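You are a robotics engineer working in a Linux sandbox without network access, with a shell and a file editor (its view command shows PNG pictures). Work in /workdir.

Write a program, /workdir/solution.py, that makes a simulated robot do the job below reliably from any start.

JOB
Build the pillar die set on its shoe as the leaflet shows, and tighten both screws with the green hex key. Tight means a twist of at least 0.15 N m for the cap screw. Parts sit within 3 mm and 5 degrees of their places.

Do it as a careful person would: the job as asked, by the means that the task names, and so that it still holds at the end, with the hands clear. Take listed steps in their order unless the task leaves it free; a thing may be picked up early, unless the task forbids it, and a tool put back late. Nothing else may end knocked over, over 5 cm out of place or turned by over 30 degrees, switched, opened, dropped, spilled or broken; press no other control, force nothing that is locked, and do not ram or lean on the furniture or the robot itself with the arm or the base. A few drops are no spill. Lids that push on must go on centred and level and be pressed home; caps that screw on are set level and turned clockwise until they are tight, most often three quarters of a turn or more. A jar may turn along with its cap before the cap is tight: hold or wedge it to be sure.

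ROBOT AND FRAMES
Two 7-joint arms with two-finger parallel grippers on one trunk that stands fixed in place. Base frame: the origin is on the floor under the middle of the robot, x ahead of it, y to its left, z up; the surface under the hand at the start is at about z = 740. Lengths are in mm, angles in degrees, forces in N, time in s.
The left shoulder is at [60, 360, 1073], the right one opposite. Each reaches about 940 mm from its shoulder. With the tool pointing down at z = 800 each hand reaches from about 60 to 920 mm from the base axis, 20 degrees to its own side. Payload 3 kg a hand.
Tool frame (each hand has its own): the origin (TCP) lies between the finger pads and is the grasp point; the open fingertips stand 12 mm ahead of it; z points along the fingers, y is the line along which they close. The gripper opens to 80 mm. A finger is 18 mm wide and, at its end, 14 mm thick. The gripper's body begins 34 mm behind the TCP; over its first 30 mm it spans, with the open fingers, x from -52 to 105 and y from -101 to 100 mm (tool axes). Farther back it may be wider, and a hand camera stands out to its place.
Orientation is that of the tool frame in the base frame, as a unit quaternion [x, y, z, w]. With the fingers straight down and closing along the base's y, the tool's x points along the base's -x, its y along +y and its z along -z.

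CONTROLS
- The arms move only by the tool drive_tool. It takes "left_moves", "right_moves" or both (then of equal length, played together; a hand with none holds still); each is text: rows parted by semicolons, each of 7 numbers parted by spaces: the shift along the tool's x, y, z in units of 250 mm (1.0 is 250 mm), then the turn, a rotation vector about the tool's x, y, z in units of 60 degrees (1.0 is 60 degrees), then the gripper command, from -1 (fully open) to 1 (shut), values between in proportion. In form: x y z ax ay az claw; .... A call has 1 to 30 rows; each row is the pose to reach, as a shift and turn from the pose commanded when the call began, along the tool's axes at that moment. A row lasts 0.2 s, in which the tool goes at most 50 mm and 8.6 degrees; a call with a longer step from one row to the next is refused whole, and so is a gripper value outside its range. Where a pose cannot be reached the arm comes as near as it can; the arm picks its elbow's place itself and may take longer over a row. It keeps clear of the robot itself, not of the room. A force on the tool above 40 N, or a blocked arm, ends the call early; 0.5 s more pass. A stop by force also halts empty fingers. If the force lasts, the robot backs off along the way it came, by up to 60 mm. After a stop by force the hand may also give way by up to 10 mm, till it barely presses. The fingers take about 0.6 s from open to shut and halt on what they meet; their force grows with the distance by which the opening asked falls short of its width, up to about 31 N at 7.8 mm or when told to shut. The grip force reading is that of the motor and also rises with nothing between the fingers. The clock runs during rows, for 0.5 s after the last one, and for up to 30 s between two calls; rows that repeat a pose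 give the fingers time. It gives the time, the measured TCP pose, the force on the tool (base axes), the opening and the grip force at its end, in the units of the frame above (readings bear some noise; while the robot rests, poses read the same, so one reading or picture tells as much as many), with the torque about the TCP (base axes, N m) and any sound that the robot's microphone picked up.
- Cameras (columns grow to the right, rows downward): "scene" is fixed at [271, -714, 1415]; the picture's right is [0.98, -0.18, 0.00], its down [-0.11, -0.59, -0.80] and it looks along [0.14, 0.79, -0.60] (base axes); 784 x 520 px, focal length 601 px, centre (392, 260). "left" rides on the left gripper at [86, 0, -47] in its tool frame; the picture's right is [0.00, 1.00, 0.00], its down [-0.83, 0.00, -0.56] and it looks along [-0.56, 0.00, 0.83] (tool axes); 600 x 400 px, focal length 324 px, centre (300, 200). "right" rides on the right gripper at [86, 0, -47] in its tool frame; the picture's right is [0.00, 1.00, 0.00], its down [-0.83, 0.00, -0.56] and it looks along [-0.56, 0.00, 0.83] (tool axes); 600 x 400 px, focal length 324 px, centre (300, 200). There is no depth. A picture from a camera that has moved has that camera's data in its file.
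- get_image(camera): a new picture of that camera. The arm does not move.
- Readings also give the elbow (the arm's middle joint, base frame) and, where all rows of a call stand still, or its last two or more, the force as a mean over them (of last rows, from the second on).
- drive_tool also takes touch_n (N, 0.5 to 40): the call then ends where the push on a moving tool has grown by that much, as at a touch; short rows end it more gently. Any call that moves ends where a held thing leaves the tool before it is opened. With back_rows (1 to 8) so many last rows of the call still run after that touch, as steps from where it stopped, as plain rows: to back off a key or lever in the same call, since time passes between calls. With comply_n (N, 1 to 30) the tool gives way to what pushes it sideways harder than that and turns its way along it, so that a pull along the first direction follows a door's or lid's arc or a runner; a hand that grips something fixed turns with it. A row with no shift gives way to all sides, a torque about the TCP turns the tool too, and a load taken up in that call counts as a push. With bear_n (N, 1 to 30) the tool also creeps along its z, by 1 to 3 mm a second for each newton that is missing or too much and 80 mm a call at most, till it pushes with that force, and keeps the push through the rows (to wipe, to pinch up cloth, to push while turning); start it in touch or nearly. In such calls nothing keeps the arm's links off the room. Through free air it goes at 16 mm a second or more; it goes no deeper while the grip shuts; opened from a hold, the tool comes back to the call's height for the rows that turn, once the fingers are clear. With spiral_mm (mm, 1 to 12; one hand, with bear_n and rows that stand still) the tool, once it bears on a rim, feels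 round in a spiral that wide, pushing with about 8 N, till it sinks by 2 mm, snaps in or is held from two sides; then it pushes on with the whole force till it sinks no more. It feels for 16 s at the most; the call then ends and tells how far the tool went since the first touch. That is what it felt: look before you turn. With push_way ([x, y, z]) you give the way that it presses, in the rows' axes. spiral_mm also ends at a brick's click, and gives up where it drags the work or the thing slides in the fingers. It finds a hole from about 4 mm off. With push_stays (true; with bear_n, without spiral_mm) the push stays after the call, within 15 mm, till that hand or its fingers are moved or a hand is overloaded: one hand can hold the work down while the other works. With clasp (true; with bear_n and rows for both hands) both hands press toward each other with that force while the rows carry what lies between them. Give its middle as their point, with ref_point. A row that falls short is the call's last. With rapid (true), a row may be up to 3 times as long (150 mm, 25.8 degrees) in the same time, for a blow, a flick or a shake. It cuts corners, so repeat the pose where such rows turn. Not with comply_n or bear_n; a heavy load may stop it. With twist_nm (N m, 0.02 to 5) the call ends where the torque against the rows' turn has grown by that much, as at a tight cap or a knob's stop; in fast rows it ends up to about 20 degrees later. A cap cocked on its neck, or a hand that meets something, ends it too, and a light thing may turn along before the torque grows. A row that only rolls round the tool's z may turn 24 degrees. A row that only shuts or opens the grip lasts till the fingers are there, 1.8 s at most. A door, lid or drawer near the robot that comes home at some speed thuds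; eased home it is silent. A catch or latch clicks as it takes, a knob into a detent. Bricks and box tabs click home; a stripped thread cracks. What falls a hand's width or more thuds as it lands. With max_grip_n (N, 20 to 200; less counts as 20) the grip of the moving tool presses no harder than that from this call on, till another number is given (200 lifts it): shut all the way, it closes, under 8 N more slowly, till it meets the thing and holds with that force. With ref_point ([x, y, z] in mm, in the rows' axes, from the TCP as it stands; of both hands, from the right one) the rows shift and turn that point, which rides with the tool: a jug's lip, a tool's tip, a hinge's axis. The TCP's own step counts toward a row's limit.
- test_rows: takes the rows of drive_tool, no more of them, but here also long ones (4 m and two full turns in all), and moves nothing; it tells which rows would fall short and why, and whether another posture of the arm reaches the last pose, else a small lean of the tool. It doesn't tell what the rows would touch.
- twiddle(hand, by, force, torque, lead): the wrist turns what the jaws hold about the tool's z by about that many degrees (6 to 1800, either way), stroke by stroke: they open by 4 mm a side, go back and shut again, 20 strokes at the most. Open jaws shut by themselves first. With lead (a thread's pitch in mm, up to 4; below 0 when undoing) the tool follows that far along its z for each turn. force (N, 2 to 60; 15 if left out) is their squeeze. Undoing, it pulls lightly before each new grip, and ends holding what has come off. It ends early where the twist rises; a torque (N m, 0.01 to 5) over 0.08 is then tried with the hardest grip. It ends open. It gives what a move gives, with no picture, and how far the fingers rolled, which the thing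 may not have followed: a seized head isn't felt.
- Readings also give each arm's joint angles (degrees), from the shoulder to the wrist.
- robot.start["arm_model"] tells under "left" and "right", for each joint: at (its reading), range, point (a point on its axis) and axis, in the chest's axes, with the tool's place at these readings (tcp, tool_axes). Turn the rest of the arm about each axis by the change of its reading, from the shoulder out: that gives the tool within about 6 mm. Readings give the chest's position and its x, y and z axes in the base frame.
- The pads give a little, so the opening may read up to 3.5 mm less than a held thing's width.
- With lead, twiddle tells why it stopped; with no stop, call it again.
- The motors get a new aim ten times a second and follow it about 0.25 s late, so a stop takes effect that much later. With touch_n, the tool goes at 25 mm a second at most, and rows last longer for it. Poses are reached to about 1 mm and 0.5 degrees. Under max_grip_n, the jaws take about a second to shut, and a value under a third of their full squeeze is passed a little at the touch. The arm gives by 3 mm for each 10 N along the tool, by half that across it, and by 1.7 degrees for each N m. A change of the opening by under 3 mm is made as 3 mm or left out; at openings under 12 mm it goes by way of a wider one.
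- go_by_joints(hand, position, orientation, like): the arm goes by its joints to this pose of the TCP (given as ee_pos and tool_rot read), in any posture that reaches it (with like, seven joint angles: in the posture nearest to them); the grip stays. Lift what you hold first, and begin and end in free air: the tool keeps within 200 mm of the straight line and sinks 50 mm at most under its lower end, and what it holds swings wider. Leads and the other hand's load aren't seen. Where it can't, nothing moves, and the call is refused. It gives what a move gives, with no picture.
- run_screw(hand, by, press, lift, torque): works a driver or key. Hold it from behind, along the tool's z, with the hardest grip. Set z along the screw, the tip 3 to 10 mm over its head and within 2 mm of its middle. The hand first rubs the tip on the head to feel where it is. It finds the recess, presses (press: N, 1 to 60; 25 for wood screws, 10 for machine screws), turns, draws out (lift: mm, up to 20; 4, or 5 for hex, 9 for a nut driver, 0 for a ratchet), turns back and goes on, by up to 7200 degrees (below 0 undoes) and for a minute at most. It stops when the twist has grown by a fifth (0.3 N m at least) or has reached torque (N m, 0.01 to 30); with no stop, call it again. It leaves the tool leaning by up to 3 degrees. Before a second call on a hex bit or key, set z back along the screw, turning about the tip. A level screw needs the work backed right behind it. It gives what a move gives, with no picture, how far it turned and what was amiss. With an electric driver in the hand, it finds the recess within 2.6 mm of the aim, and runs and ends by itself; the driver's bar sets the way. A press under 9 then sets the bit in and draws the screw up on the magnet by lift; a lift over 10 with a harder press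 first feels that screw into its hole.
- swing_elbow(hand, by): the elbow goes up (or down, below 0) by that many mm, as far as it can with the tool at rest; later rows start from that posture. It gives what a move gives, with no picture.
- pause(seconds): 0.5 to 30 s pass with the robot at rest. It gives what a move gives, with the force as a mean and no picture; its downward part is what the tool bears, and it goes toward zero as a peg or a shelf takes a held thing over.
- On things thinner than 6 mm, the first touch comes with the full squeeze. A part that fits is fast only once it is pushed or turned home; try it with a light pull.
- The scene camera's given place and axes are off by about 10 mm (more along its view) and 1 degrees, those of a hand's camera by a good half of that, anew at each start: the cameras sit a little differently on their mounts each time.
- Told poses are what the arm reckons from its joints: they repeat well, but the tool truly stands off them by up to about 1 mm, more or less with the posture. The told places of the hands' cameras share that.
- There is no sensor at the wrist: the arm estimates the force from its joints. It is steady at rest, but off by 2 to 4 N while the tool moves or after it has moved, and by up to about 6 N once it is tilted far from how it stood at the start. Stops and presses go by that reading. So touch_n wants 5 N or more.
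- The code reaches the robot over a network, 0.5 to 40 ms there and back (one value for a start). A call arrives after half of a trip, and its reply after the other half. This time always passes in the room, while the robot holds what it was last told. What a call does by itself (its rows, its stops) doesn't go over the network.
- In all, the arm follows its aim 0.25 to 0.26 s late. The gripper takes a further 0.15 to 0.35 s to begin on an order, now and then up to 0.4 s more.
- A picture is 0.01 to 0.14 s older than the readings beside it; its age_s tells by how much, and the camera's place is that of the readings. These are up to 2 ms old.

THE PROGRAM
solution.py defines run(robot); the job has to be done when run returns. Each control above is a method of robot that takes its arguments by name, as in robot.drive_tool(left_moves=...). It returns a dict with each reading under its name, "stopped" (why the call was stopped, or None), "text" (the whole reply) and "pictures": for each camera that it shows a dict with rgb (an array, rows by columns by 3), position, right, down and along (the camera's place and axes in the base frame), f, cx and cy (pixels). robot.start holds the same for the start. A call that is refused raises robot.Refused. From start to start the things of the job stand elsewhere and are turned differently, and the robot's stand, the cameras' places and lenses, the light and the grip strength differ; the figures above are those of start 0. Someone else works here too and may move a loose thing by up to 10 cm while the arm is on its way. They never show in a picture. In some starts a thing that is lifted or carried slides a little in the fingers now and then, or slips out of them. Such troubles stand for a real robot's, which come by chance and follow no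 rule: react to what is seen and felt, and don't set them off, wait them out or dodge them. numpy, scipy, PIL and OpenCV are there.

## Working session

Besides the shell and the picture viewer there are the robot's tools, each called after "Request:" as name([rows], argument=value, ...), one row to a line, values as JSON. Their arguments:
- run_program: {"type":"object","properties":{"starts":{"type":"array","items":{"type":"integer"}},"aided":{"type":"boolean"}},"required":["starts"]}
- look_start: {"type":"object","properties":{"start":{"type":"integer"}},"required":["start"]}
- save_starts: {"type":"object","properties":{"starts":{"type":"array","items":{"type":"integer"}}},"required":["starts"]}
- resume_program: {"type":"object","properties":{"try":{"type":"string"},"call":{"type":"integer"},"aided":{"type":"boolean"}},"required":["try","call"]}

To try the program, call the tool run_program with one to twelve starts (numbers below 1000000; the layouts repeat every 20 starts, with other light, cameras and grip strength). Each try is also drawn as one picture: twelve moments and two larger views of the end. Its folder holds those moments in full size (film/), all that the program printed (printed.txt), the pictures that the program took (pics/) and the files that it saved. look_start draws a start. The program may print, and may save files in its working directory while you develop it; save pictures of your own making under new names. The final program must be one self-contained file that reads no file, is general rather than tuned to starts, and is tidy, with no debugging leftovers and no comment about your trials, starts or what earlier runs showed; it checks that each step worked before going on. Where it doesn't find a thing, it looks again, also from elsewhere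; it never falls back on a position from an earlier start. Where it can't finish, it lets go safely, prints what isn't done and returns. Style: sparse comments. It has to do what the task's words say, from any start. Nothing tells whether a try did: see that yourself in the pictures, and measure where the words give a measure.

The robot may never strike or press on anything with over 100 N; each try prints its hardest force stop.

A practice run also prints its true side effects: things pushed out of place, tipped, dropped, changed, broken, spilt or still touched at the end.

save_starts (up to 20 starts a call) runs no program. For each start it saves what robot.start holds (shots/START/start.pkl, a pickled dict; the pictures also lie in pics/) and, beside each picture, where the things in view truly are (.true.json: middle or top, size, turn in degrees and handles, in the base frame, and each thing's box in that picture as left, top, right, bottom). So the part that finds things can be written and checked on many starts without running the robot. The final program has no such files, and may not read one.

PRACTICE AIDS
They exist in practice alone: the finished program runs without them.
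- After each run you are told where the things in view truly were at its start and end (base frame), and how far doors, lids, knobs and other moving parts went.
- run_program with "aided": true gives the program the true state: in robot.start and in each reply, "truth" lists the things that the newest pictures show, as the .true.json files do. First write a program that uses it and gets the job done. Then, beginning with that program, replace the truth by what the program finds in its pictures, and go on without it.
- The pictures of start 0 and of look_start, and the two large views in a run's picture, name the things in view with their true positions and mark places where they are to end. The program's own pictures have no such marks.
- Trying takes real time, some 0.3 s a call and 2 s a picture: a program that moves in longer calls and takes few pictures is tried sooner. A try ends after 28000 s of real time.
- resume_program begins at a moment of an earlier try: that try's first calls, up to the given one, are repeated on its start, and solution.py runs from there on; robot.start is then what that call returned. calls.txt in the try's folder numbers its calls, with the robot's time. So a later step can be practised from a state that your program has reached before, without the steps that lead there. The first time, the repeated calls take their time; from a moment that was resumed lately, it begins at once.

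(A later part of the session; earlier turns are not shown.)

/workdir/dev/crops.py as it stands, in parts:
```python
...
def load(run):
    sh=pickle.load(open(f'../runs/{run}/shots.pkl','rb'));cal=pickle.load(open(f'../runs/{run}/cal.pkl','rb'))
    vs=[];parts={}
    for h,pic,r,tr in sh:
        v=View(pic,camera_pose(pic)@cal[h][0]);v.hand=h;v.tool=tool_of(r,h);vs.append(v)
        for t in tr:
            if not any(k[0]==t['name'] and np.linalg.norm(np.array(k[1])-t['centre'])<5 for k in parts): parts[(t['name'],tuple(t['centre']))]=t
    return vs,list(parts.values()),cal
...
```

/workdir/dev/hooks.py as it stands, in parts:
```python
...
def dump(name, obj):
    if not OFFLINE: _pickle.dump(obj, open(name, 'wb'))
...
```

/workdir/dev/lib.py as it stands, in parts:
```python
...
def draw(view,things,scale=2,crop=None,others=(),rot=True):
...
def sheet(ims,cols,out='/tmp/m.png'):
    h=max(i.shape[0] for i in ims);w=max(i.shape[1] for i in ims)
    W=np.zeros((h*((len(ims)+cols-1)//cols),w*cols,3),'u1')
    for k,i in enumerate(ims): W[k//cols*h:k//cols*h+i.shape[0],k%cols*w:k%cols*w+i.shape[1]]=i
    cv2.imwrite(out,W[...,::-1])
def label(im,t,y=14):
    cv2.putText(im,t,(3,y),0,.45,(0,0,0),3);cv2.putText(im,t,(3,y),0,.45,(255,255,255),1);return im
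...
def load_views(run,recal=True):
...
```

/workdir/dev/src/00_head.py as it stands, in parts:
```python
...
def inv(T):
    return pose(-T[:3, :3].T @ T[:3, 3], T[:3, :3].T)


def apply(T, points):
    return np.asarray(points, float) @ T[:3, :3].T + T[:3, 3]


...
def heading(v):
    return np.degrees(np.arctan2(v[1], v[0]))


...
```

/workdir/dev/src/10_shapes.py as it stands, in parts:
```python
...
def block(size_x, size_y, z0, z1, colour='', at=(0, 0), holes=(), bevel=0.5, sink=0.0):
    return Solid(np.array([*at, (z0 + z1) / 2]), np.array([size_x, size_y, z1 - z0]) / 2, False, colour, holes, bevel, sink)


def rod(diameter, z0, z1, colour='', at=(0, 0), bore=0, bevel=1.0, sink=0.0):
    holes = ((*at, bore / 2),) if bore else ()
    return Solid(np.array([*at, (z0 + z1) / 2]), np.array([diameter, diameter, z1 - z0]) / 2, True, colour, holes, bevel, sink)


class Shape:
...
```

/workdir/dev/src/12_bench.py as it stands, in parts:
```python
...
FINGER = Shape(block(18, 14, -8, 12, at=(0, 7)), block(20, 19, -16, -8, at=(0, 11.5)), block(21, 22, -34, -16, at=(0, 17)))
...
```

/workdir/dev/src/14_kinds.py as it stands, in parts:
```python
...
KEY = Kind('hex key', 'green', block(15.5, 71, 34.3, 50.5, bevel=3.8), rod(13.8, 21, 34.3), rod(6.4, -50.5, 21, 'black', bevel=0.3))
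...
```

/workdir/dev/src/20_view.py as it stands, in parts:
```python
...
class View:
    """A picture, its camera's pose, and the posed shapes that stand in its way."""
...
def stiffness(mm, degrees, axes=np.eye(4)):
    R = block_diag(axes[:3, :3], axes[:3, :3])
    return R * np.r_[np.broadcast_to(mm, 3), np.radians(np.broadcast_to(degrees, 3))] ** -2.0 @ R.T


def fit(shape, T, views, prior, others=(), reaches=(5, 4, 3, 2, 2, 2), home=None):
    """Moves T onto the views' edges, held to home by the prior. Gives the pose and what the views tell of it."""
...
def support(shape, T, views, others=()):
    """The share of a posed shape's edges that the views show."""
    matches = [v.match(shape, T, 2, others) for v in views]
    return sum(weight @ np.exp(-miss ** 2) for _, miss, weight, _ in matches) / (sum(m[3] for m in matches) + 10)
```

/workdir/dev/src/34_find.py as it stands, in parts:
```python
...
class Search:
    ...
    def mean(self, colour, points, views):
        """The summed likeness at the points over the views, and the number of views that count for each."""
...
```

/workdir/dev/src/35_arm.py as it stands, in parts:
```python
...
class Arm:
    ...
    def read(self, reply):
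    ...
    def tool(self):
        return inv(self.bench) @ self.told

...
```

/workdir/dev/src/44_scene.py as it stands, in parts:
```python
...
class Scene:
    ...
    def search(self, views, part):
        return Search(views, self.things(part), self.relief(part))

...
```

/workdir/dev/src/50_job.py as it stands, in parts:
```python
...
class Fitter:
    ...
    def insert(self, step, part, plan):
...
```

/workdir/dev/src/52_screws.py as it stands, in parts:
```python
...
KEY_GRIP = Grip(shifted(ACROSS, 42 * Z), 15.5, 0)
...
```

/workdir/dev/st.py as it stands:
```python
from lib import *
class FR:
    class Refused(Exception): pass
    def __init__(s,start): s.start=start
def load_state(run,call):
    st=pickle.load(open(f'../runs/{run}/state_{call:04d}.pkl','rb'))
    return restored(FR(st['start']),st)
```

```bash
cd /workdir/dev && cat > /tmp/b.py <<'E'
import re,glob,numpy as np
for f in sorted(glob.glob('/workdir/runs/01[6-9]_*/log.txt')):
    L=open(f).read().splitlines(); out=[];b=0;e=0;ez=[]
    for l in L:
        m=re.search(r'   bias \[.*?\] \[(.*?)\]',l)
        if m: b=float(m[1].split()[2])
        m=re.search(r'SCREW cap screw on the (\w).* proud (\S+) error \[(.*?)\]',l)
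        if m: e=float(m[3].split()[2]); ez.append(np.array(m[3].split(),float))
        m=re.search(r'S down 0 tip \[(.*?)\] depth (\S+) F \[(.*?)\]',l)
        if m: out.append('%.1f%s'%(float(m[2])-e+b,'*' if 'stopped' in l else ''))
    if out: print(f.split('/')[-2],np.round(np.mean(ez,0),1),np.round(np.std(ez,0),1),' '.join(out))
E
python3 /tmp/b.py
```

```text
016_start0 [-0.2  0.   0.1] [0.1 0.2 0.2] -1.1* -1.4* 2.5 -0.6* -1.6* 2.3 2.8 2.4 2.4 2.5 -1.3* 2.7 2.6 2.7
017_start64 [-0.1 -0.1 -0. ] [0.2 0.2 0.1] -1.3* 2.7 2.5 2.9 2.4 2.9 2.2 2.2 2.4 2.5 -5.0* -4.7* -0.2* -0.6*
017_start65 [-0.  -0.1  0.1] [0.2 0.2 0.2] 2.6 2.8 3.0 -0.9* 2.5 2.4 2.5 2.6 2.6 2.0 2.3 3.0
017_start67 [-0.3 -0.1  0.5] [0.3 0.2 0.2] -1.1 2.6 2.3 2.1 -1.5* 2.8 1.9 2.5 2.2 2.2 1.6 1.5 2.3 2.6
017_start72 [-0.2  0.2 -0. ] [0.2 0.2 0.2] -0.9* 2.7 2.7 2.7 2.8 2.8 2.9 2.4 2.5 3.3 2.6 2.5 2.7 2.4
017_start73 [-0.4  0.3  0.1] [0.2 0.2 0.2] -1.1* 2.6 2.4 -0.6* 2.6 2.8 2.7 2.5 2.6 2.3 2.3 2.4 2.3 2.0
017_start74 [ 0.1 -0.1  0.1] [0.3 0.2 0.2] 2.2 2.2 -0.9* 2.7 2.2 2.1 2.3 2.4 2.8 3.2 2.6 2.0 2.9
017_start78 [ 0.8 -0.3  0.3] [0.2 0.2 0.2] 3.3 3.5 -0.1* 3.4 3.6 3.3 3.2 2.8 2.9 3.3 3.2
018_start82 [-0.  -0.1  0.2] [0.2 0.2 0.2] -1.6* 2.2 2.1 -1.6* 1.9 1.5 2.1 1.5 1.5 2.3 2.1 1.9
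018_start86 [-0.1 -0.1  0.1] [0.1 0.2 0.1] -1.3* 2.7 2.8 -0.9* 2.5 2.7 2.7 2.4
018_start90 [-0.2  0.2  0.1] [0.1 0.2 0.2] -1.8* 0.3* 2.6 2.1 -1.0* 1.8 4.0 2.8 2.7 -1.2*
018_start97 [-0.1 -0.2  0.2] [0.1 0.2 0.1] -1.8* -1.5* -1.4* -1.5* -1.6* -0.3* -1.3* -0.9* 2.4 2.7 2.7 2.2 2.3 2.2 2.3 2.9 2.5 -3.0* -0.1* 3.4
019_start100 [ 0.1 -0.   0.2] [0.2 0.2 0.1] -1.5* -1.9* -0.0* 2.7 3.1 -0.6* 2.8 2.7 2.5 2.5 2.9 3.2 3.4 3.1
019_start101 [-0.  -0.1  0.3] [0.2 0.1 0.2] -1.8* -2.2* -1.8* -1.9* -0.9* -1.4* 3.3 2.2 2.8 2.6 2.2 2.2 2.5 2.6 -0.7* -1.2* 1.8 2.6
019_start103 [-0.   0.1  0.1] [0.1 0.2 0.2] 2.7 3.1 3.0 3.0 2.9 3.2 3.2 3.4 3.3 2.2 2.9 2.5
019_start106 [ 0.4 -0.3  0.4] [0.2 0.2 0.2] -1.7* 2.4 -1.4* -1.5* 1.9 -1.9* 1.9 2.3 1.8 2.0 2.0 2.0 1.8 2.2 2.3
019_start111 [0.  0.3 0.5] [0.2 0.2 0.2] 2.4 -1.1* -2.8* 0.8* 4.5 -1.2* 1.2* 4.1 -1.5* -0.6* -1.7* 3.0 3.0 2.5 2.1 2.3 2.3 -2.9* -0.7* -2.2* -0.6* -2.8* -0.9* 2.7 -2.3* -0.8* -2.1* -1.0* -2.0* -0.6* -0.5* 2.4
019_start115 [-0.1 -0.3  0.1] [0.2 0.2 0.2] -2.0* -0.3* 3.4 -1.6* -2.0* 3.0 -0.5* 2.6 2.5 2.3 2.2 2.9 2.6 2.9 2.7 3.2
019_start116 [-0.7  0.1  0.2] [0.3 0.2 0.2] 2.1 2.3 -1.5* 2.1 2.0 2.1 2.0 2.2 2.6 2.3 2.3 2.2
019_start119 [-0.3  0.1  0.2] [0.2 0.2 0.2] -1.2* 3.3 2.6 2.8 2.7 2.6 2.7 2.6 2.3 2.6 2.5 2.5 2.4 -10.5* 9.7* 3.7 3.4 3.0 3.6 -9.7* -6.0* -1.4* -1.5* -0.3* 4.2 4.1 4.2 3.5 3.9 3.3 4.4 3.5 3.6 3.7 3.5 3.4 3.6 3.7 3.2 4.2 3.6 4.1 3.0 3.8 2.9 3.3 2.9 2.3 2.0 1.1*
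```

```bash
cd /workdir/dev && export OMP_NUM_THREADS=1; cat > /tmp/k4.py <<'E'
import sys; sys.path.insert(0,'/workdir/dev')
from plan3 import *
run=sys.argv[1];allv={v.index:v for v in load_views(run)};ims=[]
for i in map(int,sys.argv[2:]):
    v=allv[i];base=v.tool@inv(KEY_GRIP.tool)
    T=fit(KEY.shape,base,[v],stiffness([2.5,.8,2.5],[1,4,1],v.tool),reaches=(8,6,4,3,2,2))[0]
    print(i,round(support(KEY.shape,T,[v]),2),apply(inv(v.tool)@T,KEY.bottom*Z),apply(inv(v.tool)@T,42*Z),round(heading(v.tool[:3,0])))
    ims.append(label(draw(v,[],4,rot=False)[600:1600,1040:1360].copy(),str(i)))
    ims.append(label(draw(v,[(KEY.shape,T)],4,rot=False)[600:1600,1040:1360].copy(),str(i)))
sheet(ims,4)
E
python3 /tmp/k4.py 019_start111 178 174; python3 - <<'E'
import json,glob
for f in glob.glob('/workdir/shots/11/pics/*.true.json')[:1]:
    for t in json.load(open(f))['things']:
        if 'key' in t['name'] or 'screw' in t['name']: print(t)
E
```

```text
178 0.69 [ 0.57 -0.07 90.38] [ 1.59  0.12 -2.12] -2
174 0.55 [ 0.2   0.08 91.32] [ 0.12 -0.14 -1.18] 47
{'name': 'cap screw', 'centre': [537.0, -226.0, 757.0], 'size': [13.0, 13.0, 28.0], 'yaw': -165.0, 'tilt': 81, 'foot_top_z': [747.0, 767.0], 'box': [448, 325, 465, 333]}
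{'name': 'cap screw', 'centre': [593.0, -412.0, 745.0], 'size': [13.0, 13.0, 28.0], 'yaw': -176.0, 'tilt': 81, 'foot_top_z': [735.0, 755.0], 'box': [545, 386, 564, 395]}
```

View /tmp/m.png

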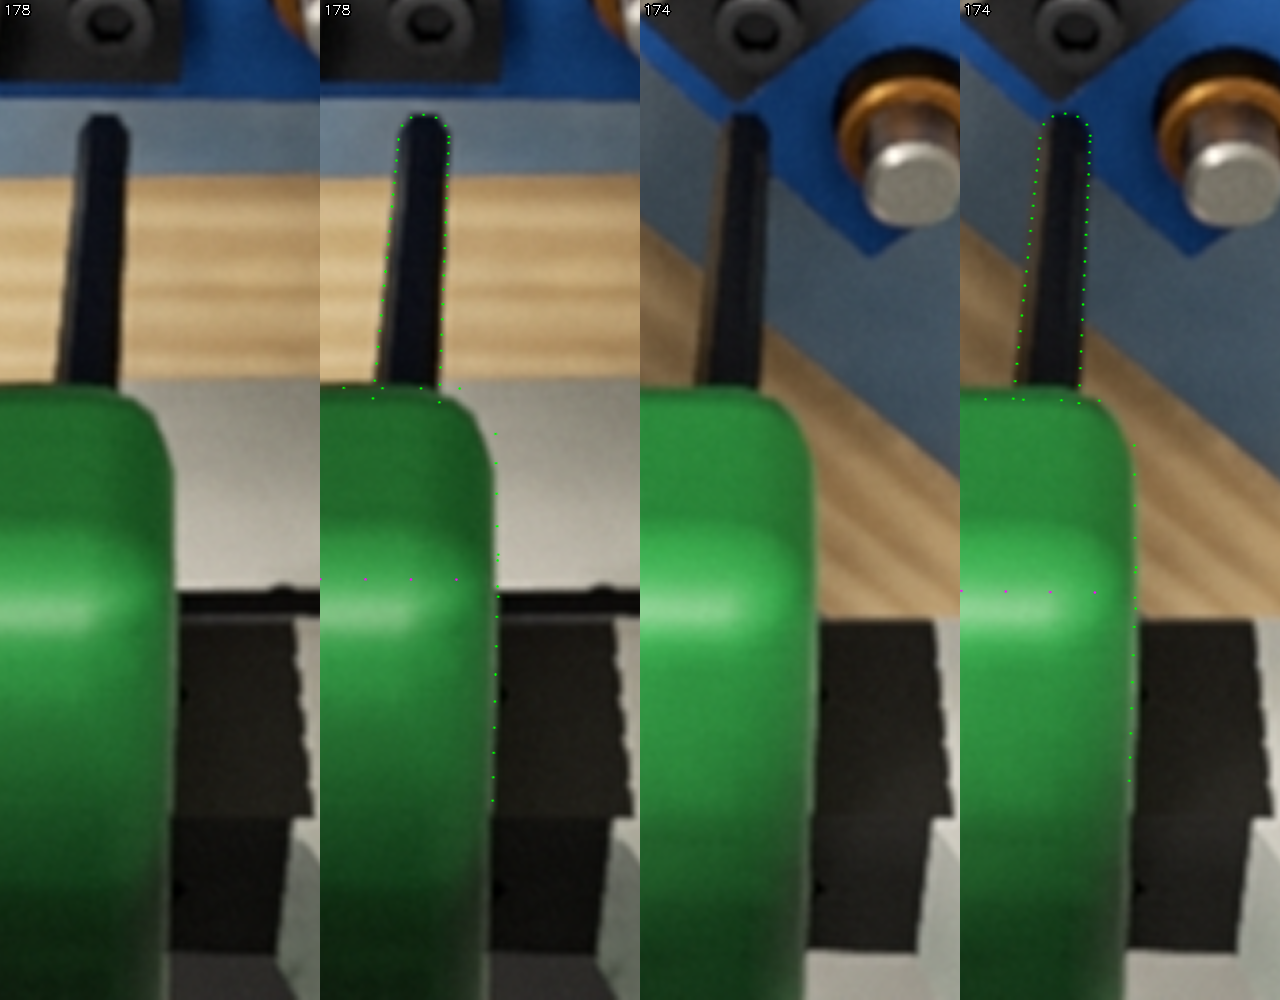

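```bash
cd /workdir/dev && export OMP_NUM_THREADS=1; cat src/10_shapes.py | sed -n 1,110p; python3 - <<'E'
import json,glob
for f in glob.glob('/workdir/shots/1[12]/pics/*.true.json'):
    for t in json.load(open(f))['things']:
        if 'key' in t['name']: print(t)
E
```

```text
# ---------------------------------------------------------------- shapes

@dataclass
class Solid:
    """A block, or an upright rod where round. Holes are (x, y, radius) and run along z."""
    centre: np.ndarray
    half: np.ndarray
    round: bool
    colour: str
    holes: tuple
    bevel: float
    sink: float

    def distance(self, p):
        q = np.abs(p - self.centre)
        if self.round:
            a, b = np.hypot(q[..., 0], q[..., 1]) - self.half[0], q[..., 2] - self.half[2]
            return np.hypot(np.maximum(a, 0), np.maximum(b, 0)) + np.minimum(np.maximum(a, b), 0)
        q -= self.half
        return np.linalg.norm(np.maximum(q, 0), axis=-1) + np.minimum(q.max(-1), 0)

    def span(self, eye, rays, grow=0.0):
        """Where eye + t * ray enters and leaves the solid; it misses where enter > leave."""
        o, half = eye - self.centre, self.half + grow
        rays = np.where(np.abs(rays) < 1e-9, 1e-9, rays)
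        a, b = (-half - o) / rays, (half - o) / rays
        enter, leave = np.minimum(a, b).max(-1), np.maximum(a, b).min(-1)
        if self.round:
            aa = rays[..., 0] ** 2 + rays[..., 1] ** 2
            mid = -(rays[..., 0] * o[..., 0] + rays[..., 1] * o[..., 1]) / aa
            square = mid ** 2 - (o[..., 0] ** 2 + o[..., 1] ** 2 - half[0] ** 2) / aa
            root = np.sqrt(np.maximum(square, 0))
            enter, leave = np.maximum(enter, mid - root), np.where(square > 0, np.minimum(leave, mid + root), -np.inf)
        return enter, leave

    def edges(self, step):
        """Rows of point, tangent, the two face normals and the bevel (below 0 for a hole's rim)."""
        rows = []

        def ring(x, y, r, z, up, sign, bevel):
            a = np.linspace(0, 2 * np.pi, max(12, int(2 * np.pi * r / step)), endpoint=False)
            out = np.c_[np.cos(a), np.sin(a), 0 * a]
            rows.append(np.c_[r * out + [x, y, z], cross(Z, out), np.tile(up * Z, (len(a), 1)), sign * out, 0 * a + bevel])

        for up in (-1, 1):
            z = self.centre[2] + up * self.half[2]
            if self.round:
                ring(*self.centre[:2], self.half[0], z, up, 1, self.bevel)
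            for x, y, r in self.holes:
                ring(x, y, r, z - up * self.sink, up, -1, -1)
        for k, s, t in itertools.product(range(0 if self.round else 3), (-1, 1), (-1, 1)):
            along, n1, n2 = np.eye(3)[k], s * np.eye(3)[k - 1], t * np.eye(3)[k - 2]
            n = max(2, int(2 * self.half[k] / step))
            offsets = ((np.arange(n) + 0.5) / n * 2 - 1) * max(self.half[k] - 1, 1)
            points = self.centre + (n1 + n2) * self.half + np.outer(offsets, along)
            rows.append(np.c_[points, np.tile(np.r_[along, n1, n2, self.bevel], (n, 1))])
        return np.vstack(rows)

    def corners(self):
        if self.round:
            a = np.linspace(0, 2 * np.pi, 24, endpoint=False)
            return self.centre + self.half * np.vstack([np.c_[np.cos(a), np.sin(a), 0 * a + s] for s in (-1, 1)])
        return self.centre + self.half * np.array(list(itertools.product((-1, 1), repeat=3)))


def block(size_x, size_y, z0, z1, colour='', at=(0, 0), holes=(), bevel=0.5, sink=0.0):
    return Solid(np.array([*at, (z0 + z1) / 2]), np.array([size_x, size_y, z1 - z0]) / 2, False, colour, holes, bevel, sink)


def rod(diameter, z0, z1, colour='', at=(0, 0), bore=0, bevel=1.0, sink=0.0):
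    holes = ((*at, bore / 2),) if bore else ()
    return Solid(np.array([*at, (z0 + z1) / 2]), np.array([diameter, diameter, z1 - z0]) / 2, True, colour, holes, bevel, sink)


class Shape:
    def __init__(self, *solids, step=2.0):
        self.solids, self.step = solids, step
        rows = [s.edges(step) for s in solids]
        for i, row in enumerate(rows):
            outside = row[:, :3] + np.where(row[:, 12:] < 0, 0.3 + solids[i].sink, 0.3) * row[:, 6:9] + 0.3 * row[:, 9:12]
            keep = np.ones(len(row), bool)
            for other in solids[:i] + solids[i + 1:]:
                keep &= other.distance(outside) > 0
            rows[i] = row[keep]
        self.edges = np.vstack(rows)
        self.corners = np.vstack([s.corners() for s in solids])
        self.radius = np.linalg.norm(self.corners, axis=1).max()

    def distance(self, points):
        return np.min([s.distance(points) for s in self.solids], axis=0)

    def hides(self, eye, points, grow=-0.4):
        hidden = np.zeros(len(points), bool)
        for s in self.solids:
            enter, leave = s.span(eye, points - eye, grow if grow > 0 else min(grow, -0.45 * s.bevel))
            hidden |= (enter < leave) & (enter < 1) & (leave > 0)
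        return hidden

    def outline(self, eye):
        """Edge points seen from eye, their tangents, outward normals and kinds (0 contour, 1 crease, 2 hole)."""
        P, T, n1, n2, bevel = np.split(self.edges, [3, 6, 9, 12], axis=1)
        view = unit(eye - P)
        f1, f2, hole = dot(n1, view), dot(n2, view), bevel[:, 0] < 0
        seen = np.where(hole, f1 > 0.25, (f1 > 0) | (f2 > 0))
        crease = (f1 > 0) & (f2 > 0)
        normal = unit(np.where(crease[:, None], n1 + n2, np.abs(f2)[:, None] * n1 + np.abs(f1)[:, None] * n2))
        normal[hole] = n2[hole]
        P = P + np.maximum(bevel, 0) * (normal - n1 - n2)
        parts = [(P[seen], T[seen], normal[seen], np.where(hole, 2, crease.astype(int))[seen])]
```

```bash
cd /workdir/dev && export OMP_NUM_THREADS=1; grep -h -A3 "PLAN key" ../runs/019_start103/log.txt | cut -c1-200; grep -h -B2 "gripped hex" ../runs/019_start10[0136]/log.txt ../runs/017_start6*/log.txt | cut -c1-200 | grep -v "^--" | head -30; grep -h -o '{[^{]*hex key[^}]*}' ../shots/*/pics/*.true.json | head -3; grep -l "hex key" ../shots/*/pics/*.true.json | head -2; python3 - <<'E'
import json,glob
n=set()
for f in glob.glob('/workdir/shots/*/pics/*.true.json'):
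    for t in json.load(open(f))['things']:
        if t['name'] not in n: n.add(t['name']); print(t)
E
```

```text
1430.6 c600 PLAN key  0.5 r g0.0 w16 pick 0.2  -1/-180 o30 place 0.3   0/  90 [-25   0 180] t0
1432.7 c601 right t 869.8 at [-169.63 -150.39  235.19] F [ 0.2 -0.8  1.3] w 30.0 q [ 43. -16.  -1. 160.  71.  -1. -69.] 
1432.7 c601 travel right [ 102.42 -262.34  158.24] level 235.0 158.0 spacing -69.0 [   4.   29.    6.  102.   -3.   48. -169.]
1432.7 c601 travel left [-204.43  549.84  327.74] level 167.0 328.0 spacing 57.0 [-26. -27.  -4. 145.  -2.  62. -28.]
1751.7 c629 right t 911.7 at [ 101.6  -262.14  109.07] F [-0.3  0.8  0.7] w 28.8 q [  9.  20.   2. 126.   3.  33.   8.] 
1757.5 c630 right t 912.8 at [ 101.4  -262.64  109.17] F [-0.  -0.3  1.1] w 15.5 q [  9.  20.   2. 127.   2.  32.   8.] 
1757.5 c630 gripped hex key want 15.5 got 15.5 off [ 0.11 -0.15  0.47]
1413.6 c569 left t 839.8 at [  94.32 -262.29  112.49] F [ 0.8 -1.1 -0.2] w 29.8 q [ 45.  58.   1.  63. -19.  48.  57.] 
1416.4 c570 left t 840.9 at [  94.62 -262.09  112.59] F [ 2.4 -0.6 -0.1] w 15.5 q [ 45.  58.   1.  63. -19.  48.  57.] 
1416.4 c570 gripped hex key want 16 got 15.5 off [ 0.09 -0.05  0.06]
1705.1 c691 right t 1014.7 at [ 100.97 -268.82  108.71] F [ 0.9 -1.1 -0.6] w 29.8 q [   8.   28.    6.  114.    2.   37. -169.] 
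1709.6 c692 right t 1015.8 at [ 100.97 -268.82  108.71] F [ 1.  -0.9 -0.4] w 15.5 q [   8.   28.    6.  114.    2.   37. -169.] 
1709.6 c692 gripped hex key want 15.5 got 15.5 off [-0.53  0.44  0.6 ]
1445.5 c608 right t 882.9 at [ 101.75 -261.99  107.96] F [-0.1  0.7  1.4] w 30.0 q [   2.   34.    8.  103.   -5.   43. -168.] 
1450.7 c609 right t 884.0 at [ 101.75 -261.89  108.06] F [-0.1  0.6  1.5] w 15.8 q [   2.   34.    8.  103.   -5.   43. -168.] 
1450.7 c609 gripped hex key want 15.5 got 15.8 off [-0.33  0.32 -0.16]
1539.7 c623 right t 926.1 at [ 102.21 -262.1   108.79] F [-0.4   0.11  2.5 ] w 29.8 q [   3.   13.    4.  137.   -2.   30. -172.] 
1543.3 c624 right t 927.3 at [ 102.31 -262.2   108.89] F [-0.  -1.2  1.5] w 15.6 q [   3.   14.    4.  137.   -2.   30. -173.] 
1543.3 c624 gripped hex key want 15.5 got 15.6 off [ 0.73 -0.22  0.06]
2431.7 c598 right t 1015.7 at [ 102.12 -262.69  108.13] F [ 1.6 -0.1  1.1] w 29.8 q [  0.  13.   0. 138.  -0.  29.   1.] 
2436.1 c599 right t 1017.0 at [ 102.12 -262.69  108.23] F [1.7 0.  1.1] w 15.7 q [  0.  13.   0. 138.  -0.  29.   1.] 
2436.1 c599 gripped hex key want 15.5 got 15.7 off [-0.11 -0.19  0.46]
2909.7 c716 right t 1275.1 at [ 101.35 -261.56  107.23] F [-1.5  0.   2.5] w 29.9 q [  -2.   13.    2.  138.    2.   30. -181.] 
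2916.9 c717 right t 1276.4 at [ 101.35 -261.66  107.33] F [-1.3 -0.1  2.7] w 15.4 q [  -1.   13.    2.  138.    2.   30. -181.] 
2916.9 c717 gripped hex key want 15.5 got 15.4 off [ 0.05  0.29 -0.18]
2655.8 c650 right t 1155.3 at [ 103.08 -262.37  108.44] F [0.9 0.9 0.2] w 30.1 q [  12.   16.    6.  133.   -1.   32. -162.] 
2660.5 c651 right t 1156.7 at [ 103.08 -262.37  108.54] F [0.8 0.8 0.3] w 15.4 q [  12.   16.    6.  133.   -1.   32. -162.] 
2660.5 c651 gripped hex key want 15.5 got 15.4 off [ 0.69 -0.72  0.71]
{'name': 'guide pillar', 'centre': [707.0, 272.0, 809.0], 'size': [16.0, 16.0, 112.0], 'yaw': -90.0, 'tilt': 0, 'foot_top_z': [753.0, 865.0], 'box': [400, 171, 408, 217]}
{'name': 'dowel', 'centre': [707.0, 187.0, 775.0], 'size': [10.0, 10.0, 45.0], 'yaw': -90.0, 'tilt': 0, 'foot_top_z': [753.0, 798.0], 'box': [418, 220, 423, 236]}
{'name': 'urethane spring', 'centre': [635.0, 268.0, 777.0], 'size': [30.0, 30.0, 50.0], 'yaw': -90.0, 'tilt': 0, 'foot_top_z': [752.0, 802.0], 'box': [366, 204, 380, 231]}
{'name': 'guide bush', 'centre': [573.0, 268.0, 767.0], 'size': [31.0, 31.0, 30.0], 'yaw': -90.0, 'tilt': 0, 'foot_top_z': [752.0, 782.0], 'box': [338, 219, 353, 238]}
{'name': 'die plate', 'centre': [494.0, 251.0, 758.0], 'size': [78.0, 52.0, 12.0], 'yaw': -31.0, 'tilt': 0, 'foot_top_z': [752.0, 764.0], 'box': [289, 232, 333, 254]}
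{'name': 'die button', 'centre': [456.0, 138.0, 751.0], 'size': [22.0, 22.0, 20.0], 'yaw': 92.0, 'tilt': 90, 'foot_top_z': [735.0, 766.0], 'box': [302, 274, 315, 288]}
{'name': 'stripper bridge', 'centre': [535.0, -261.0, 761.0], 'size': [76.0, 28.0, 18.0], 'yaw': 66.0, 'tilt': 0, 'foot_top_z': [752.0, 770.0], 'box': [425, 387, 445, 433]}
{'name': 'blue top plate', 'centre': [697.0, 10.0, 759.0], 'size': [168.0, 52.0, 14.0], 'yaw': -90.0, 'tilt': 0, 'foot_top_z': [752.0, 766.0], 'box': [423, 257, 487, 319]}
{'name': 'headed punch', 'centre': [672.0, -222.0, 774.0], 'size': [18.0, 18.0, 45.0], 'yaw': 171.0, 'tilt': 0, 'foot_top_z': [752.0, 797.0], 'box': [499, 349, 511, 376]}
{'name': 'shank plate', 'centre': [615.0, -141.0, 771.0], 'size': [76.0, 30.0, 38.0], 'yaw': 69.0, 'tilt': 0, 'foot_top_z': [752.0, 790.0], 'box': [438, 330, 460, 366]}
{'name': 'cap screw', 'centre': [745.0, 69.0, 751.0], 'size': [13.0, 13.0, 28.0], 'yaw': 14.0, 'tilt': 115, 'foot_top_z': [739.0, 763.0], 'box': [456, 264, 469, 271]}
```

```bash
cd /workdir/dev && export OMP_NUM_THREADS=1; cat > /tmp/k5.py <<'E'
import sys,re,copy; sys.path.insert(0,'/workdir/dev')
from plan3 import *
data=[]
for f in sorted(glob.glob('../runs/01[6-9]_*/log.txt')):
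    run=f.split('/')[-2]; L=open(f).read().splitlines(); want=[]; z=None; n=9
    for k,l in enumerate(L):
        if 'gripped hex key' in l:
            z=float(re.search(r' at \[(.*?)\]',L[k-1])[1].split()[2]); n=0
        m=re.search(r'   key (\S+) \[(.*?)\] (\d+)',l)
        if m and 'bias' not in L[k+1]:
            n+=1
            if n<=3: want.append((int(m[3]),z,n))
    if want:
        try: allv={v.index:v for v in load_views(run)}
        except Exception as e: print(run,e); continue
        for i,z,n in want:
            if i in allv and i-1 in allv:
                a,b=allv[i],allv[i-1]
                for v in (a,b): v.arm=None
                data.append((run,i,z,n,a,b))
pickle.dump([(r,i,z,n,[(v.rgb,v.f,v.centre,v.camera,v.tool,[T for _,T in v.screens[:2]]) for v in (a,b)]) for r,i,z,n,a,b in data],open('/tmp/keyviews.pkl','wb'))
print(len(data))
E
python3 /tmp/k5.py; cat > /tmp/k6.py <<'E'
import sys,re,copy; sys.path.insert(0,'/workdir/dev')
from plan3 import *
D=[]
for r,i,z,n,vs in pickle.load(open('/tmp/keyviews.pkl','rb')):
    a=vs[0]; lens=inv(a[4])@a[3]
    D.append((r,i,z,n,[View(dict(rgb=v[0],f=v[1],cx=v[2][0]+.5,cy=v[2][1]+.5),lens,[(FINGER,inv(a[4])@T) for T in a[5]]) for v in vs]))
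def trial(w,l,z0,z1,b,tipz=-50.5,d=6.4,tb=0.3,step=2.5,verbose=False):
    sh=Shape(block(w,l,z0,z1,bevel=b),rod(13.8,21,z0),rod(d,tipz,21,bevel=tb),step=step)
    out=[]
    for r,i,z,n,vs in D:
        T=fit(sh,inv(KEY_GRIP.tool),vs,stiffness([2.5,.8,2.5],[1,4,1]),reaches=(8,6,4,3,2,2))[0]
        p=apply(T,tipz*Z); c=apply(T,42*Z)
        out.append((support(sh,T,vs),p[0],p[2]-(z-66-tipz),c[0],c[2]-(z-108)))
        if verbose: print(r,i,n,z,np.round(out[-1],2))
    out=np.array(out); print((w,l,z0,z1,b,tipz,d,tb),'support,tipx,dz,cx,cz',out.mean(0).round(2),out.std(0).round(2))
if __name__=='__main__':
    trial(15.5,71,34.3,50.5,3.8)
    for w in (16,16.4):
      for l in (70,71,72):
        for b in (3,4,5): trial(w,l,34.3,50.5,b)
E
python3 /tmp/k6.py
```

```text
78
(15.5, 71, 34.3, 50.5, 3.8, -50.5, 6.4, 0.3) support,tipx,dz,cx,cz [ 0.65  1.08 -1.49  0.94 -1.48] [0.14 0.71 0.54 0.58 0.54]
(16, 70, 34.3, 50.5, 3, -50.5, 6.4, 0.3) support,tipx,dz,cx,cz [ 0.65  0.06  0.5  -0.79  0.51] [0.13 0.73 0.56 0.57 0.56]
(16, 70, 34.3, 50.5, 4, -50.5, 6.4, 0.3) support,tipx,dz,cx,cz [ 0.64  0.45 -0.35  0.19 -0.35] [0.14 0.73 0.66 0.63 0.66]
(16, 70, 34.3, 50.5, 5, -50.5, 6.4, 0.3) support,tipx,dz,cx,cz [ 0.63  0.92 -1.25  1.28 -1.24] [0.13 0.79 0.8  0.71 0.8 ]
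(16, 71, 34.3, 50.5, 3, -50.5, 6.4, 0.3) support,tipx,dz,cx,cz [ 0.64 -0.05  0.57 -1.14  0.58] [0.13 0.74 0.59 0.65 0.59]
(16, 71, 34.3, 50.5, 4, -50.5, 6.4, 0.3) support,tipx,dz,cx,cz [ 0.64  0.41 -0.28 -0.13 -0.27] [0.13 0.74 0.67 0.68 0.67]
(16, 71, 34.3, 50.5, 5, -50.5, 6.4, 0.3) support,tipx,dz,cx,cz [ 0.63  0.88 -1.18  0.99 -1.17] [0.13 0.8  0.82 0.78 0.82]
(16, 72, 34.3, 50.5, 3, -50.5, 6.4, 0.3) support,tipx,dz,cx,cz [ 0.63 -0.07  0.63 -1.5   0.65] [0.13 0.75 0.6  0.68 0.6 ]
(16, 72, 34.3, 50.5, 4, -50.5, 6.4, 0.3) support,tipx,dz,cx,cz [ 0.63  0.38 -0.22 -0.4  -0.21] [0.13 0.74 0.69 0.78 0.7 ]
(16, 72, 34.3, 50.5, 5, -50.5, 6.4, 0.3) support,tipx,dz,cx,cz [ 0.62  0.85 -1.1   0.64 -1.09] [0.13 0.8  0.84 0.81 0.84]
(16.4, 70, 34.3, 50.5, 3, -50.5, 6.4, 0.3) support,tipx,dz,cx,cz [ 0.63 -0.61  1.64 -1.91  1.66] [0.13 0.75 0.66 0.63 0.66]
(16.4, 70, 34.3, 50.5, 4, -50.5, 6.4, 0.3) support,tipx,dz,cx,cz [ 0.62 -0.15  0.74 -0.81  0.75] [0.13 0.78 0.77 0.67 0.77]
(16.4, 70, 34.3, 50.5, 5, -50.5, 6.4, 0.3) support,tipx,dz,cx,cz [ 0.61  0.26 -0.06  0.2  -0.05] [0.13 0.83 0.93 0.69 0.93]
(16.4, 71, 34.3, 50.5, 3, -50.5, 6.4, 0.3) support,tipx,dz,cx,cz [ 0.62 -0.68  1.71 -2.21  1.72] [0.13 0.76 0.7  0.73 0.7 ]
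(16.4, 71, 34.3, 50.5, 4, -50.5, 6.4, 0.3) support,tipx,dz,cx,cz [ 0.62 -0.17  0.78 -1.07  0.78] [0.13 0.78 0.77 0.7  0.77]
(16.4, 71, 34.3, 50.5, 5, -50.5, 6.4, 0.3) support,tipx,dz,cx,cz [ 0.61  0.26 -0.04 -0.02 -0.04] [0.13 0.8  0.92 0.77 0.92]
(16.4, 72, 34.3, 50.5, 3, -50.5, 6.4, 0.3) support,tipx,dz,cx,cz [ 0.61 -0.73  1.8  -2.56  1.82] [0.13 0.76 0.75 0.76 0.75]
(16.4, 72, 34.3, 50.5, 4, -50.5, 6.4, 0.3) support,tipx,dz,cx,cz [ 0.61 -0.19  0.83 -1.3   0.84] [0.13 0.79 0.79 0.79 0.79]
(16.4, 72, 34.3, 50.5, 5, -50.5, 6.4, 0.3) support,tipx,dz,cx,cz [ 0.61  0.22  0.03 -0.33  0.03] [0.13 0.83 0.95 0.88 0.96]
```

```bash
cd /workdir && cp solution.py dev/solution_019.py && cat > solution.py <<'E'
import numpy as np
def run(robot):
    def roll(deg, step, **o):
        n=int(np.ceil(abs(deg)/step))
        r=robot.drive_tool(right_moves=';'.join('0 0 0 0 0 %.5f 1'%(deg*k/n/60) for k in range(1,n+1)), ref_point=[1,0,92], **o)
        return r
    r=robot.drive_tool(right_moves=';'.join('%.4f 0 %.4f 0 0 0 1'%(-0.04*k,0.06*k) for k in range(1,8)))
    for tw in (0.08,0.12,0.16,0.2,0.25):
        out=[]
        for rep in range(4):
            a=roll(-7,3); b=roll(20,2,twist_nm=tw)
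            out.append('%s %.2f>%.2f'%('STOP' if b['stopped'] else 'ok',a['right_wrist_torque'][2],b['right_wrist_torque'][2]))
        for rep in range(2):
            a=roll(-120,23); b=roll(95,8.4,twist_nm=tw)
            out.append('| %s %.2f>%.2f'%('STOP' if b['stopped'] else 'ok',a['right_wrist_torque'][2],b['right_wrist_torque'][2]))
            if b['stopped']: roll(-b['right_joint angles'][6]+20,23)
        print(tw,out,b['right_joint angles'][6])
E
```

```text
(no output)
```

Request:
run_program(starts=[115,119])

```text
start 115: the program ran to its end; ended at 125 s after 63 calls; force stops 0; side effects: none; picture: runs/020_start115/film.png
truly, at the start (base frame, mm): guide pillar middle [607.0, 222.0, 809.0], turned -90.0 degrees; dowel middle [607.0, 137.0, 775.0], turned -90.0 degrees; urethane spring middle [548.0, 129.0, 777.0], turned 26.0 degrees; guide bush middle [406.0, 243.0, 767.0], turned 50.0 degrees; guide pillar middle [607.0, 177.0, 809.0], turned -90.0 degrees; dowel middle [607.0, 103.0, 775.0], turned -90.0 degrees; urethane spring middle [419.0, 93.0, 777.0], turned -16.0 degrees; guide bush middle [443.0, 162.0, 767.0], turned -98.0 degrees; die plate middle [494.0, 258.0, 756.0], turned -34.0 degrees; die button middle [387.0, -6.0, 762.0], turned -95.0 degrees; stripper bridge middle [359.0, -181.0, 752.0], turned 98.0 degrees; blue top plate middle [597.0, -40.0, 759.0], turned -90.0 degrees; headed punch middle [642.0, -239.0, 762.0], turned -96.0 degrees; shank plate middle [458.0, -250.0, 771.0], turned -149.0 degrees; cap screw middle [526.0, -156.0, 757.0], turned 158.0 degrees; cap screw middle [403.0, -57.0, 757.0], turned 75.0 degrees
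truly, at the end (base frame, mm): guide pillar middle [607.0, 222.0, 809.0], turned -90.0 degrees; dowel middle [607.0, 137.0, 775.0], turned -90.0 degrees; urethane spring middle [548.0, 129.0, 777.0], turned 26.0 degrees; guide bush middle [406.0, 243.0, 767.0], turned 50.0 degrees; guide pillar middle [607.0, 177.0, 809.0], turned -90.0 degrees; dowel middle [607.0, 103.0, 775.0], turned -90.0 degrees; urethane spring middle [419.0, 93.0, 777.0], turned -16.0 degrees; guide bush middle [443.0, 162.0, 767.0], turned -98.0 degrees; die plate middle [494.0, 258.0, 756.0], turned -34.0 degrees; die button middle [387.0, -6.0, 762.0], turned -95.0 degrees; stripper bridge middle [359.0, -181.0, 752.0], turned 98.0 degrees; blue top plate middle [597.0, -40.0, 759.0], turned -90.0 degrees; headed punch middle [642.0, -239.0, 762.0], turned -96.0 degrees; shank plate middle [458.0, -250.0, 771.0], turned -149.0 degrees; cap screw middle [526.0, -156.0, 757.0], turned 158.0 degrees; cap screw middle [403.0, -57.0, 757.0], turned 75.0 degrees
0.08 ['STOP 0.01>0.00', 'STOP -0.01>0.04', 'ok 0.05>-0.09', 'STOP 0.05>0.01', '| ok 0.08>0.12', '| STOP -0.07>0.03'] -119.9
0.12 ['ok 0.05>0.14', 'ok 0.17>-0.06', 'ok 0.09>-0.01', 'ok -0.01>-0.01', '| ok 0.04>0.16', '| ok 0.05>0.18'] 18.4
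0.16 ['ok 0.12>-0.04', 'ok -0.03>0.05', 'ok 0.02>0.10', 'ok 0.13>0.00', '| ok 0.08>0.02', '| ok 0.04>0.13'] 20.1
0.2 ['ok -0.01>-0.02', 'ok -0.02>0.04', 'ok 0.06>-0.03', 'ok 0.02>0.03', '| ok 0.00>0.14', '| ok -0.05>0.05'] 22.5
0.25 ['ok 0.03>0.13', 'ok 0.06>0.08', 'ok -0.04>-0.02', 'ok 0.02>0.00', '| STOP -0.09>0.00', '| ok 0.00>0.03'] -5.6

start 119: the program ran to its end; ended at 134 s after 63 calls; force stops 0; side effects: none; picture: runs/020_start119/film.png
truly, at the start (base frame, mm): guide pillar middle [657.0, 272.0, 809.0], turned -90.0 degrees; dowel middle [657.0, 187.0, 775.0], turned -90.0 degrees; urethane spring middle [534.0, 159.0, 777.0], turned 178.0 degrees; guide bush middle [519.0, 316.0, 760.0], turned -23.0 degrees; guide pillar middle [657.0, 227.0, 809.0], turned -90.0 degrees; dowel middle [657.0, 153.0, 775.0], turned -90.0 degrees; urethane spring middle [602.0, 279.0, 777.0], turned 119.0 degrees; guide bush middle [389.0, 90.0, 754.0], turned -97.0 degrees; die plate middle [436.0, 245.0, 758.0], turned -110.0 degrees; die button middle [602.0, 123.0, 762.0], turned -106.0 degrees; stripper bridge middle [549.0, -283.0, 757.0], turned -91.0 degrees; blue top plate middle [647.0, 10.0, 759.0], turned -90.0 degrees; headed punch middle [469.0, -224.0, 774.0], turned 157.0 degrees; shank plate middle [504.0, -125.0, 771.0], turned -179.0 degrees; cap screw middle [580.0, -142.0, 757.0], turned 92.0 degrees; cap screw middle [632.0, -288.0, 751.0], turned -71.0 degrees
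truly, at the end (base frame, mm): guide pillar middle [657.0, 272.0, 809.0], turned -90.0 degrees; dowel middle [657.0, 187.0, 775.0], turned -90.0 degrees; urethane spring middle [534.0, 159.0, 777.0], turned 178.0 degrees; guide bush middle [519.0, 316.0, 760.0], turned -23.0 degrees; guide pillar middle [657.0, 227.0, 809.0], turned -90.0 degrees; dowel middle [657.0, 153.0, 775.0], turned -90.0 degrees; urethane spring middle [602.0, 279.0, 777.0], turned 119.0 degrees; guide bush middle [389.0, 90.0, 754.0], turned -97.0 degrees; die plate middle [436.0, 245.0, 758.0], turned -110.0 degrees; die button middle [602.0, 123.0, 762.0], turned -106.0 degrees; stripper bridge middle [549.0, -283.0, 757.0], turned -91.0 degrees; blue top plate middle [647.0, 10.0, 759.0], turned -90.0 degrees; headed punch middle [469.0, -224.0, 774.0], turned 157.0 degrees; shank plate middle [504.0, -125.0, 771.0], turned -179.0 degrees; cap screw middle [580.0, -142.0, 757.0], turned 92.0 degrees; cap screw middle [632.0, -288.0, 751.0], turned -71.0 degrees
0.08 ['ok 0.12>-0.01', 'ok 0.04>0.07', 'ok 0.03>0.03', 'ok 0.03>-0.02', '| ok 0.03>-0.03', '| STOP -0.08>-0.01'] -64.4
0.12 ['STOP 0.02>0.10', 'ok 0.04>-0.08', 'STOP -0.03>0.15', 'ok 0.05>0.13', '| ok -0.04>0.04', '| ok -0.01>-0.07'] 3.9
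0.16 ['ok -0.07>-0.08', 'ok -0.12>-0.03', 'ok 0.01>0.04', 'ok 0.08>0.04', '| STOP -0.09>0.13', '| ok 0.06>0.05'] -2.9
0.2 ['ok 0.04>-0.04', 'ok 0.01>0.07', 'ok 0.06>-0.01', 'ok -0.06>0.04', '| ok -0.02>0.08', '| ok -0.06>0.02'] -1.0
0.25 ['ok -0.04>0.07', 'ok 0.01>0.08', 'ok 0.10>0.03', 'ok 0.06>-0.03', '| ok -0.07>0.12', '| ok -0.01>0.07'] 0.8
```

```bash
cd /workdir && cat > solution.py <<'E'
import numpy as np
def run(robot):
    s=robot.start
    p,q=s['left_ee_pos'],s['left_tool_rot']; print(p,q,s['left_joint angles'])
    def go(pos,rot,like=None):
        try:
            k=dict(like=like) if like else {}
            r=robot.go_by_joints(hand='left',position=list(pos),orientation=list(rot),**k); print('OK',pos,like,r['left_joint angles'],r['stopped']); return True
        except robot.Refused as e: print('REFUSED',pos,like,e)
    try: print(robot.test_rows(left_moves='0 0 -0.4 0 0 0 1')['text'])
    except Exception as e: print(e)
    if go([430,10,850],q,[25,18,17,135,-11,28,-39]): return
    if go([430,300,1000],q,[12,-23,-5,149,-2,54,9]): return
    if go([430,300,1000],q): return
    if go([430,10,850],q): return
    r=robot.swing_elbow(hand='left',by=100); print(r['left_joint angles'])
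E
```

```text
(no output)
```

Request:
resume_program(try="019_start108", call=137)

```text
start 108: the program ran to its end; ended at 205 s after 6 calls; force stops 0; side effects: pillar plate is still touched; picture: runs/021_start108/film.png
truly, at the start (base frame, mm): guide pillar middle [557.0, 272.0, 809.0], turned -90.0 degrees; dowel middle [557.0, 187.0, 775.0], turned -90.0 degrees; urethane spring middle [485.0, 268.0, 777.0], turned -90.0 degrees; guide bush middle [338.0, 103.0, 767.0], turned 138.0 degrees; guide pillar middle [557.0, 227.0, 809.0], turned -90.0 degrees; dowel middle [557.0, 153.0, 775.0], turned -90.0 degrees; urethane spring middle [451.0, 222.0, 777.0], turned -13.0 degrees; guide bush middle [510.0, 151.0, 767.0], turned 77.0 degrees; die plate middle [329.0, 234.0, 758.0], turned -70.0 degrees; die button middle [358.0, 40.0, 762.0], turned -17.0 degrees; stripper bridge middle [314.0, -91.0, 757.0], turned 171.0 degrees; blue top plate middle [547.0, 10.0, 759.0], turned -90.0 degrees; headed punch middle [302.0, -253.0, 748.0], turned 82.0 degrees; shank plate middle [475.0, -254.0, 771.0], turned -87.0 degrees; cap screw middle [320.0, -224.0, 752.0], turned -145.0 degrees; cap screw middle [592.0, 100.0, 745.0], turned 41.0 degrees
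truly, at the end (base frame, mm): guide pillar middle [557.0, 272.0, 809.0], turned -90.0 degrees; dowel middle [430.0, -17.0, 782.0], turned -45.0 degrees; urethane spring middle [485.0, 268.0, 777.0], turned -90.0 degrees; guide bush middle [338.0, 103.0, 767.0], turned 138.0 degrees; guide pillar middle [557.0, 227.0, 809.0], turned -90.0 degrees; dowel middle [430.0, 37.0, 782.0], turned -45.0 degrees; urethane spring middle [451.0, 222.0, 777.0], turned -13.0 degrees; guide bush middle [510.0, 151.0, 767.0], turned 77.0 degrees; die plate middle [331.0, 238.0, 885.0], turned -70.0 degrees; die button middle [358.0, 40.0, 762.0], turned -17.0 degrees; stripper bridge middle [314.0, -91.0, 757.0], turned 171.0 degrees; blue top plate middle [547.0, 10.0, 759.0], turned -90.0 degrees; headed punch middle [302.0, -253.0, 748.0], turned 82.0 degrees; shank plate middle [475.0, -254.0, 771.0], turned -87.0 degrees; cap screw middle [320.0, -224.0, 752.0], turned -146.0 degrees; cap screw middle [592.0, 100.0, 745.0], turned 41.0 degrees
[331.0, 238.0, 894.3] [0.569, 0.823, -0.003, 0.006] [82.0, 8.9, -63.0, 143.6, -164.4, -32.8, 116.9]
left hand would fall short: row 1 (row 1: joint 5, 6 at its end (1 is at the shoulder); short by 98.0 mm and 0.0 degrees; another posture of the arm reaches the last pose)
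REFUSED [430, 10, 850] [25, 18, 17, 135, -11, 28, -39] it found no way there; nothing moved
REFUSED [430, 300, 1000] [12, -23, -5, 149, -2, 54, 9] it found no way there; nothing moved
REFUSED [430, 300, 1000] None it found no way there; nothing moved
REFUSED [430, 10, 850] None it found no way there; nothing moved
[82.0, 8.9, -63.0, 143.6, -164.4, -32.8, 116.8]
```

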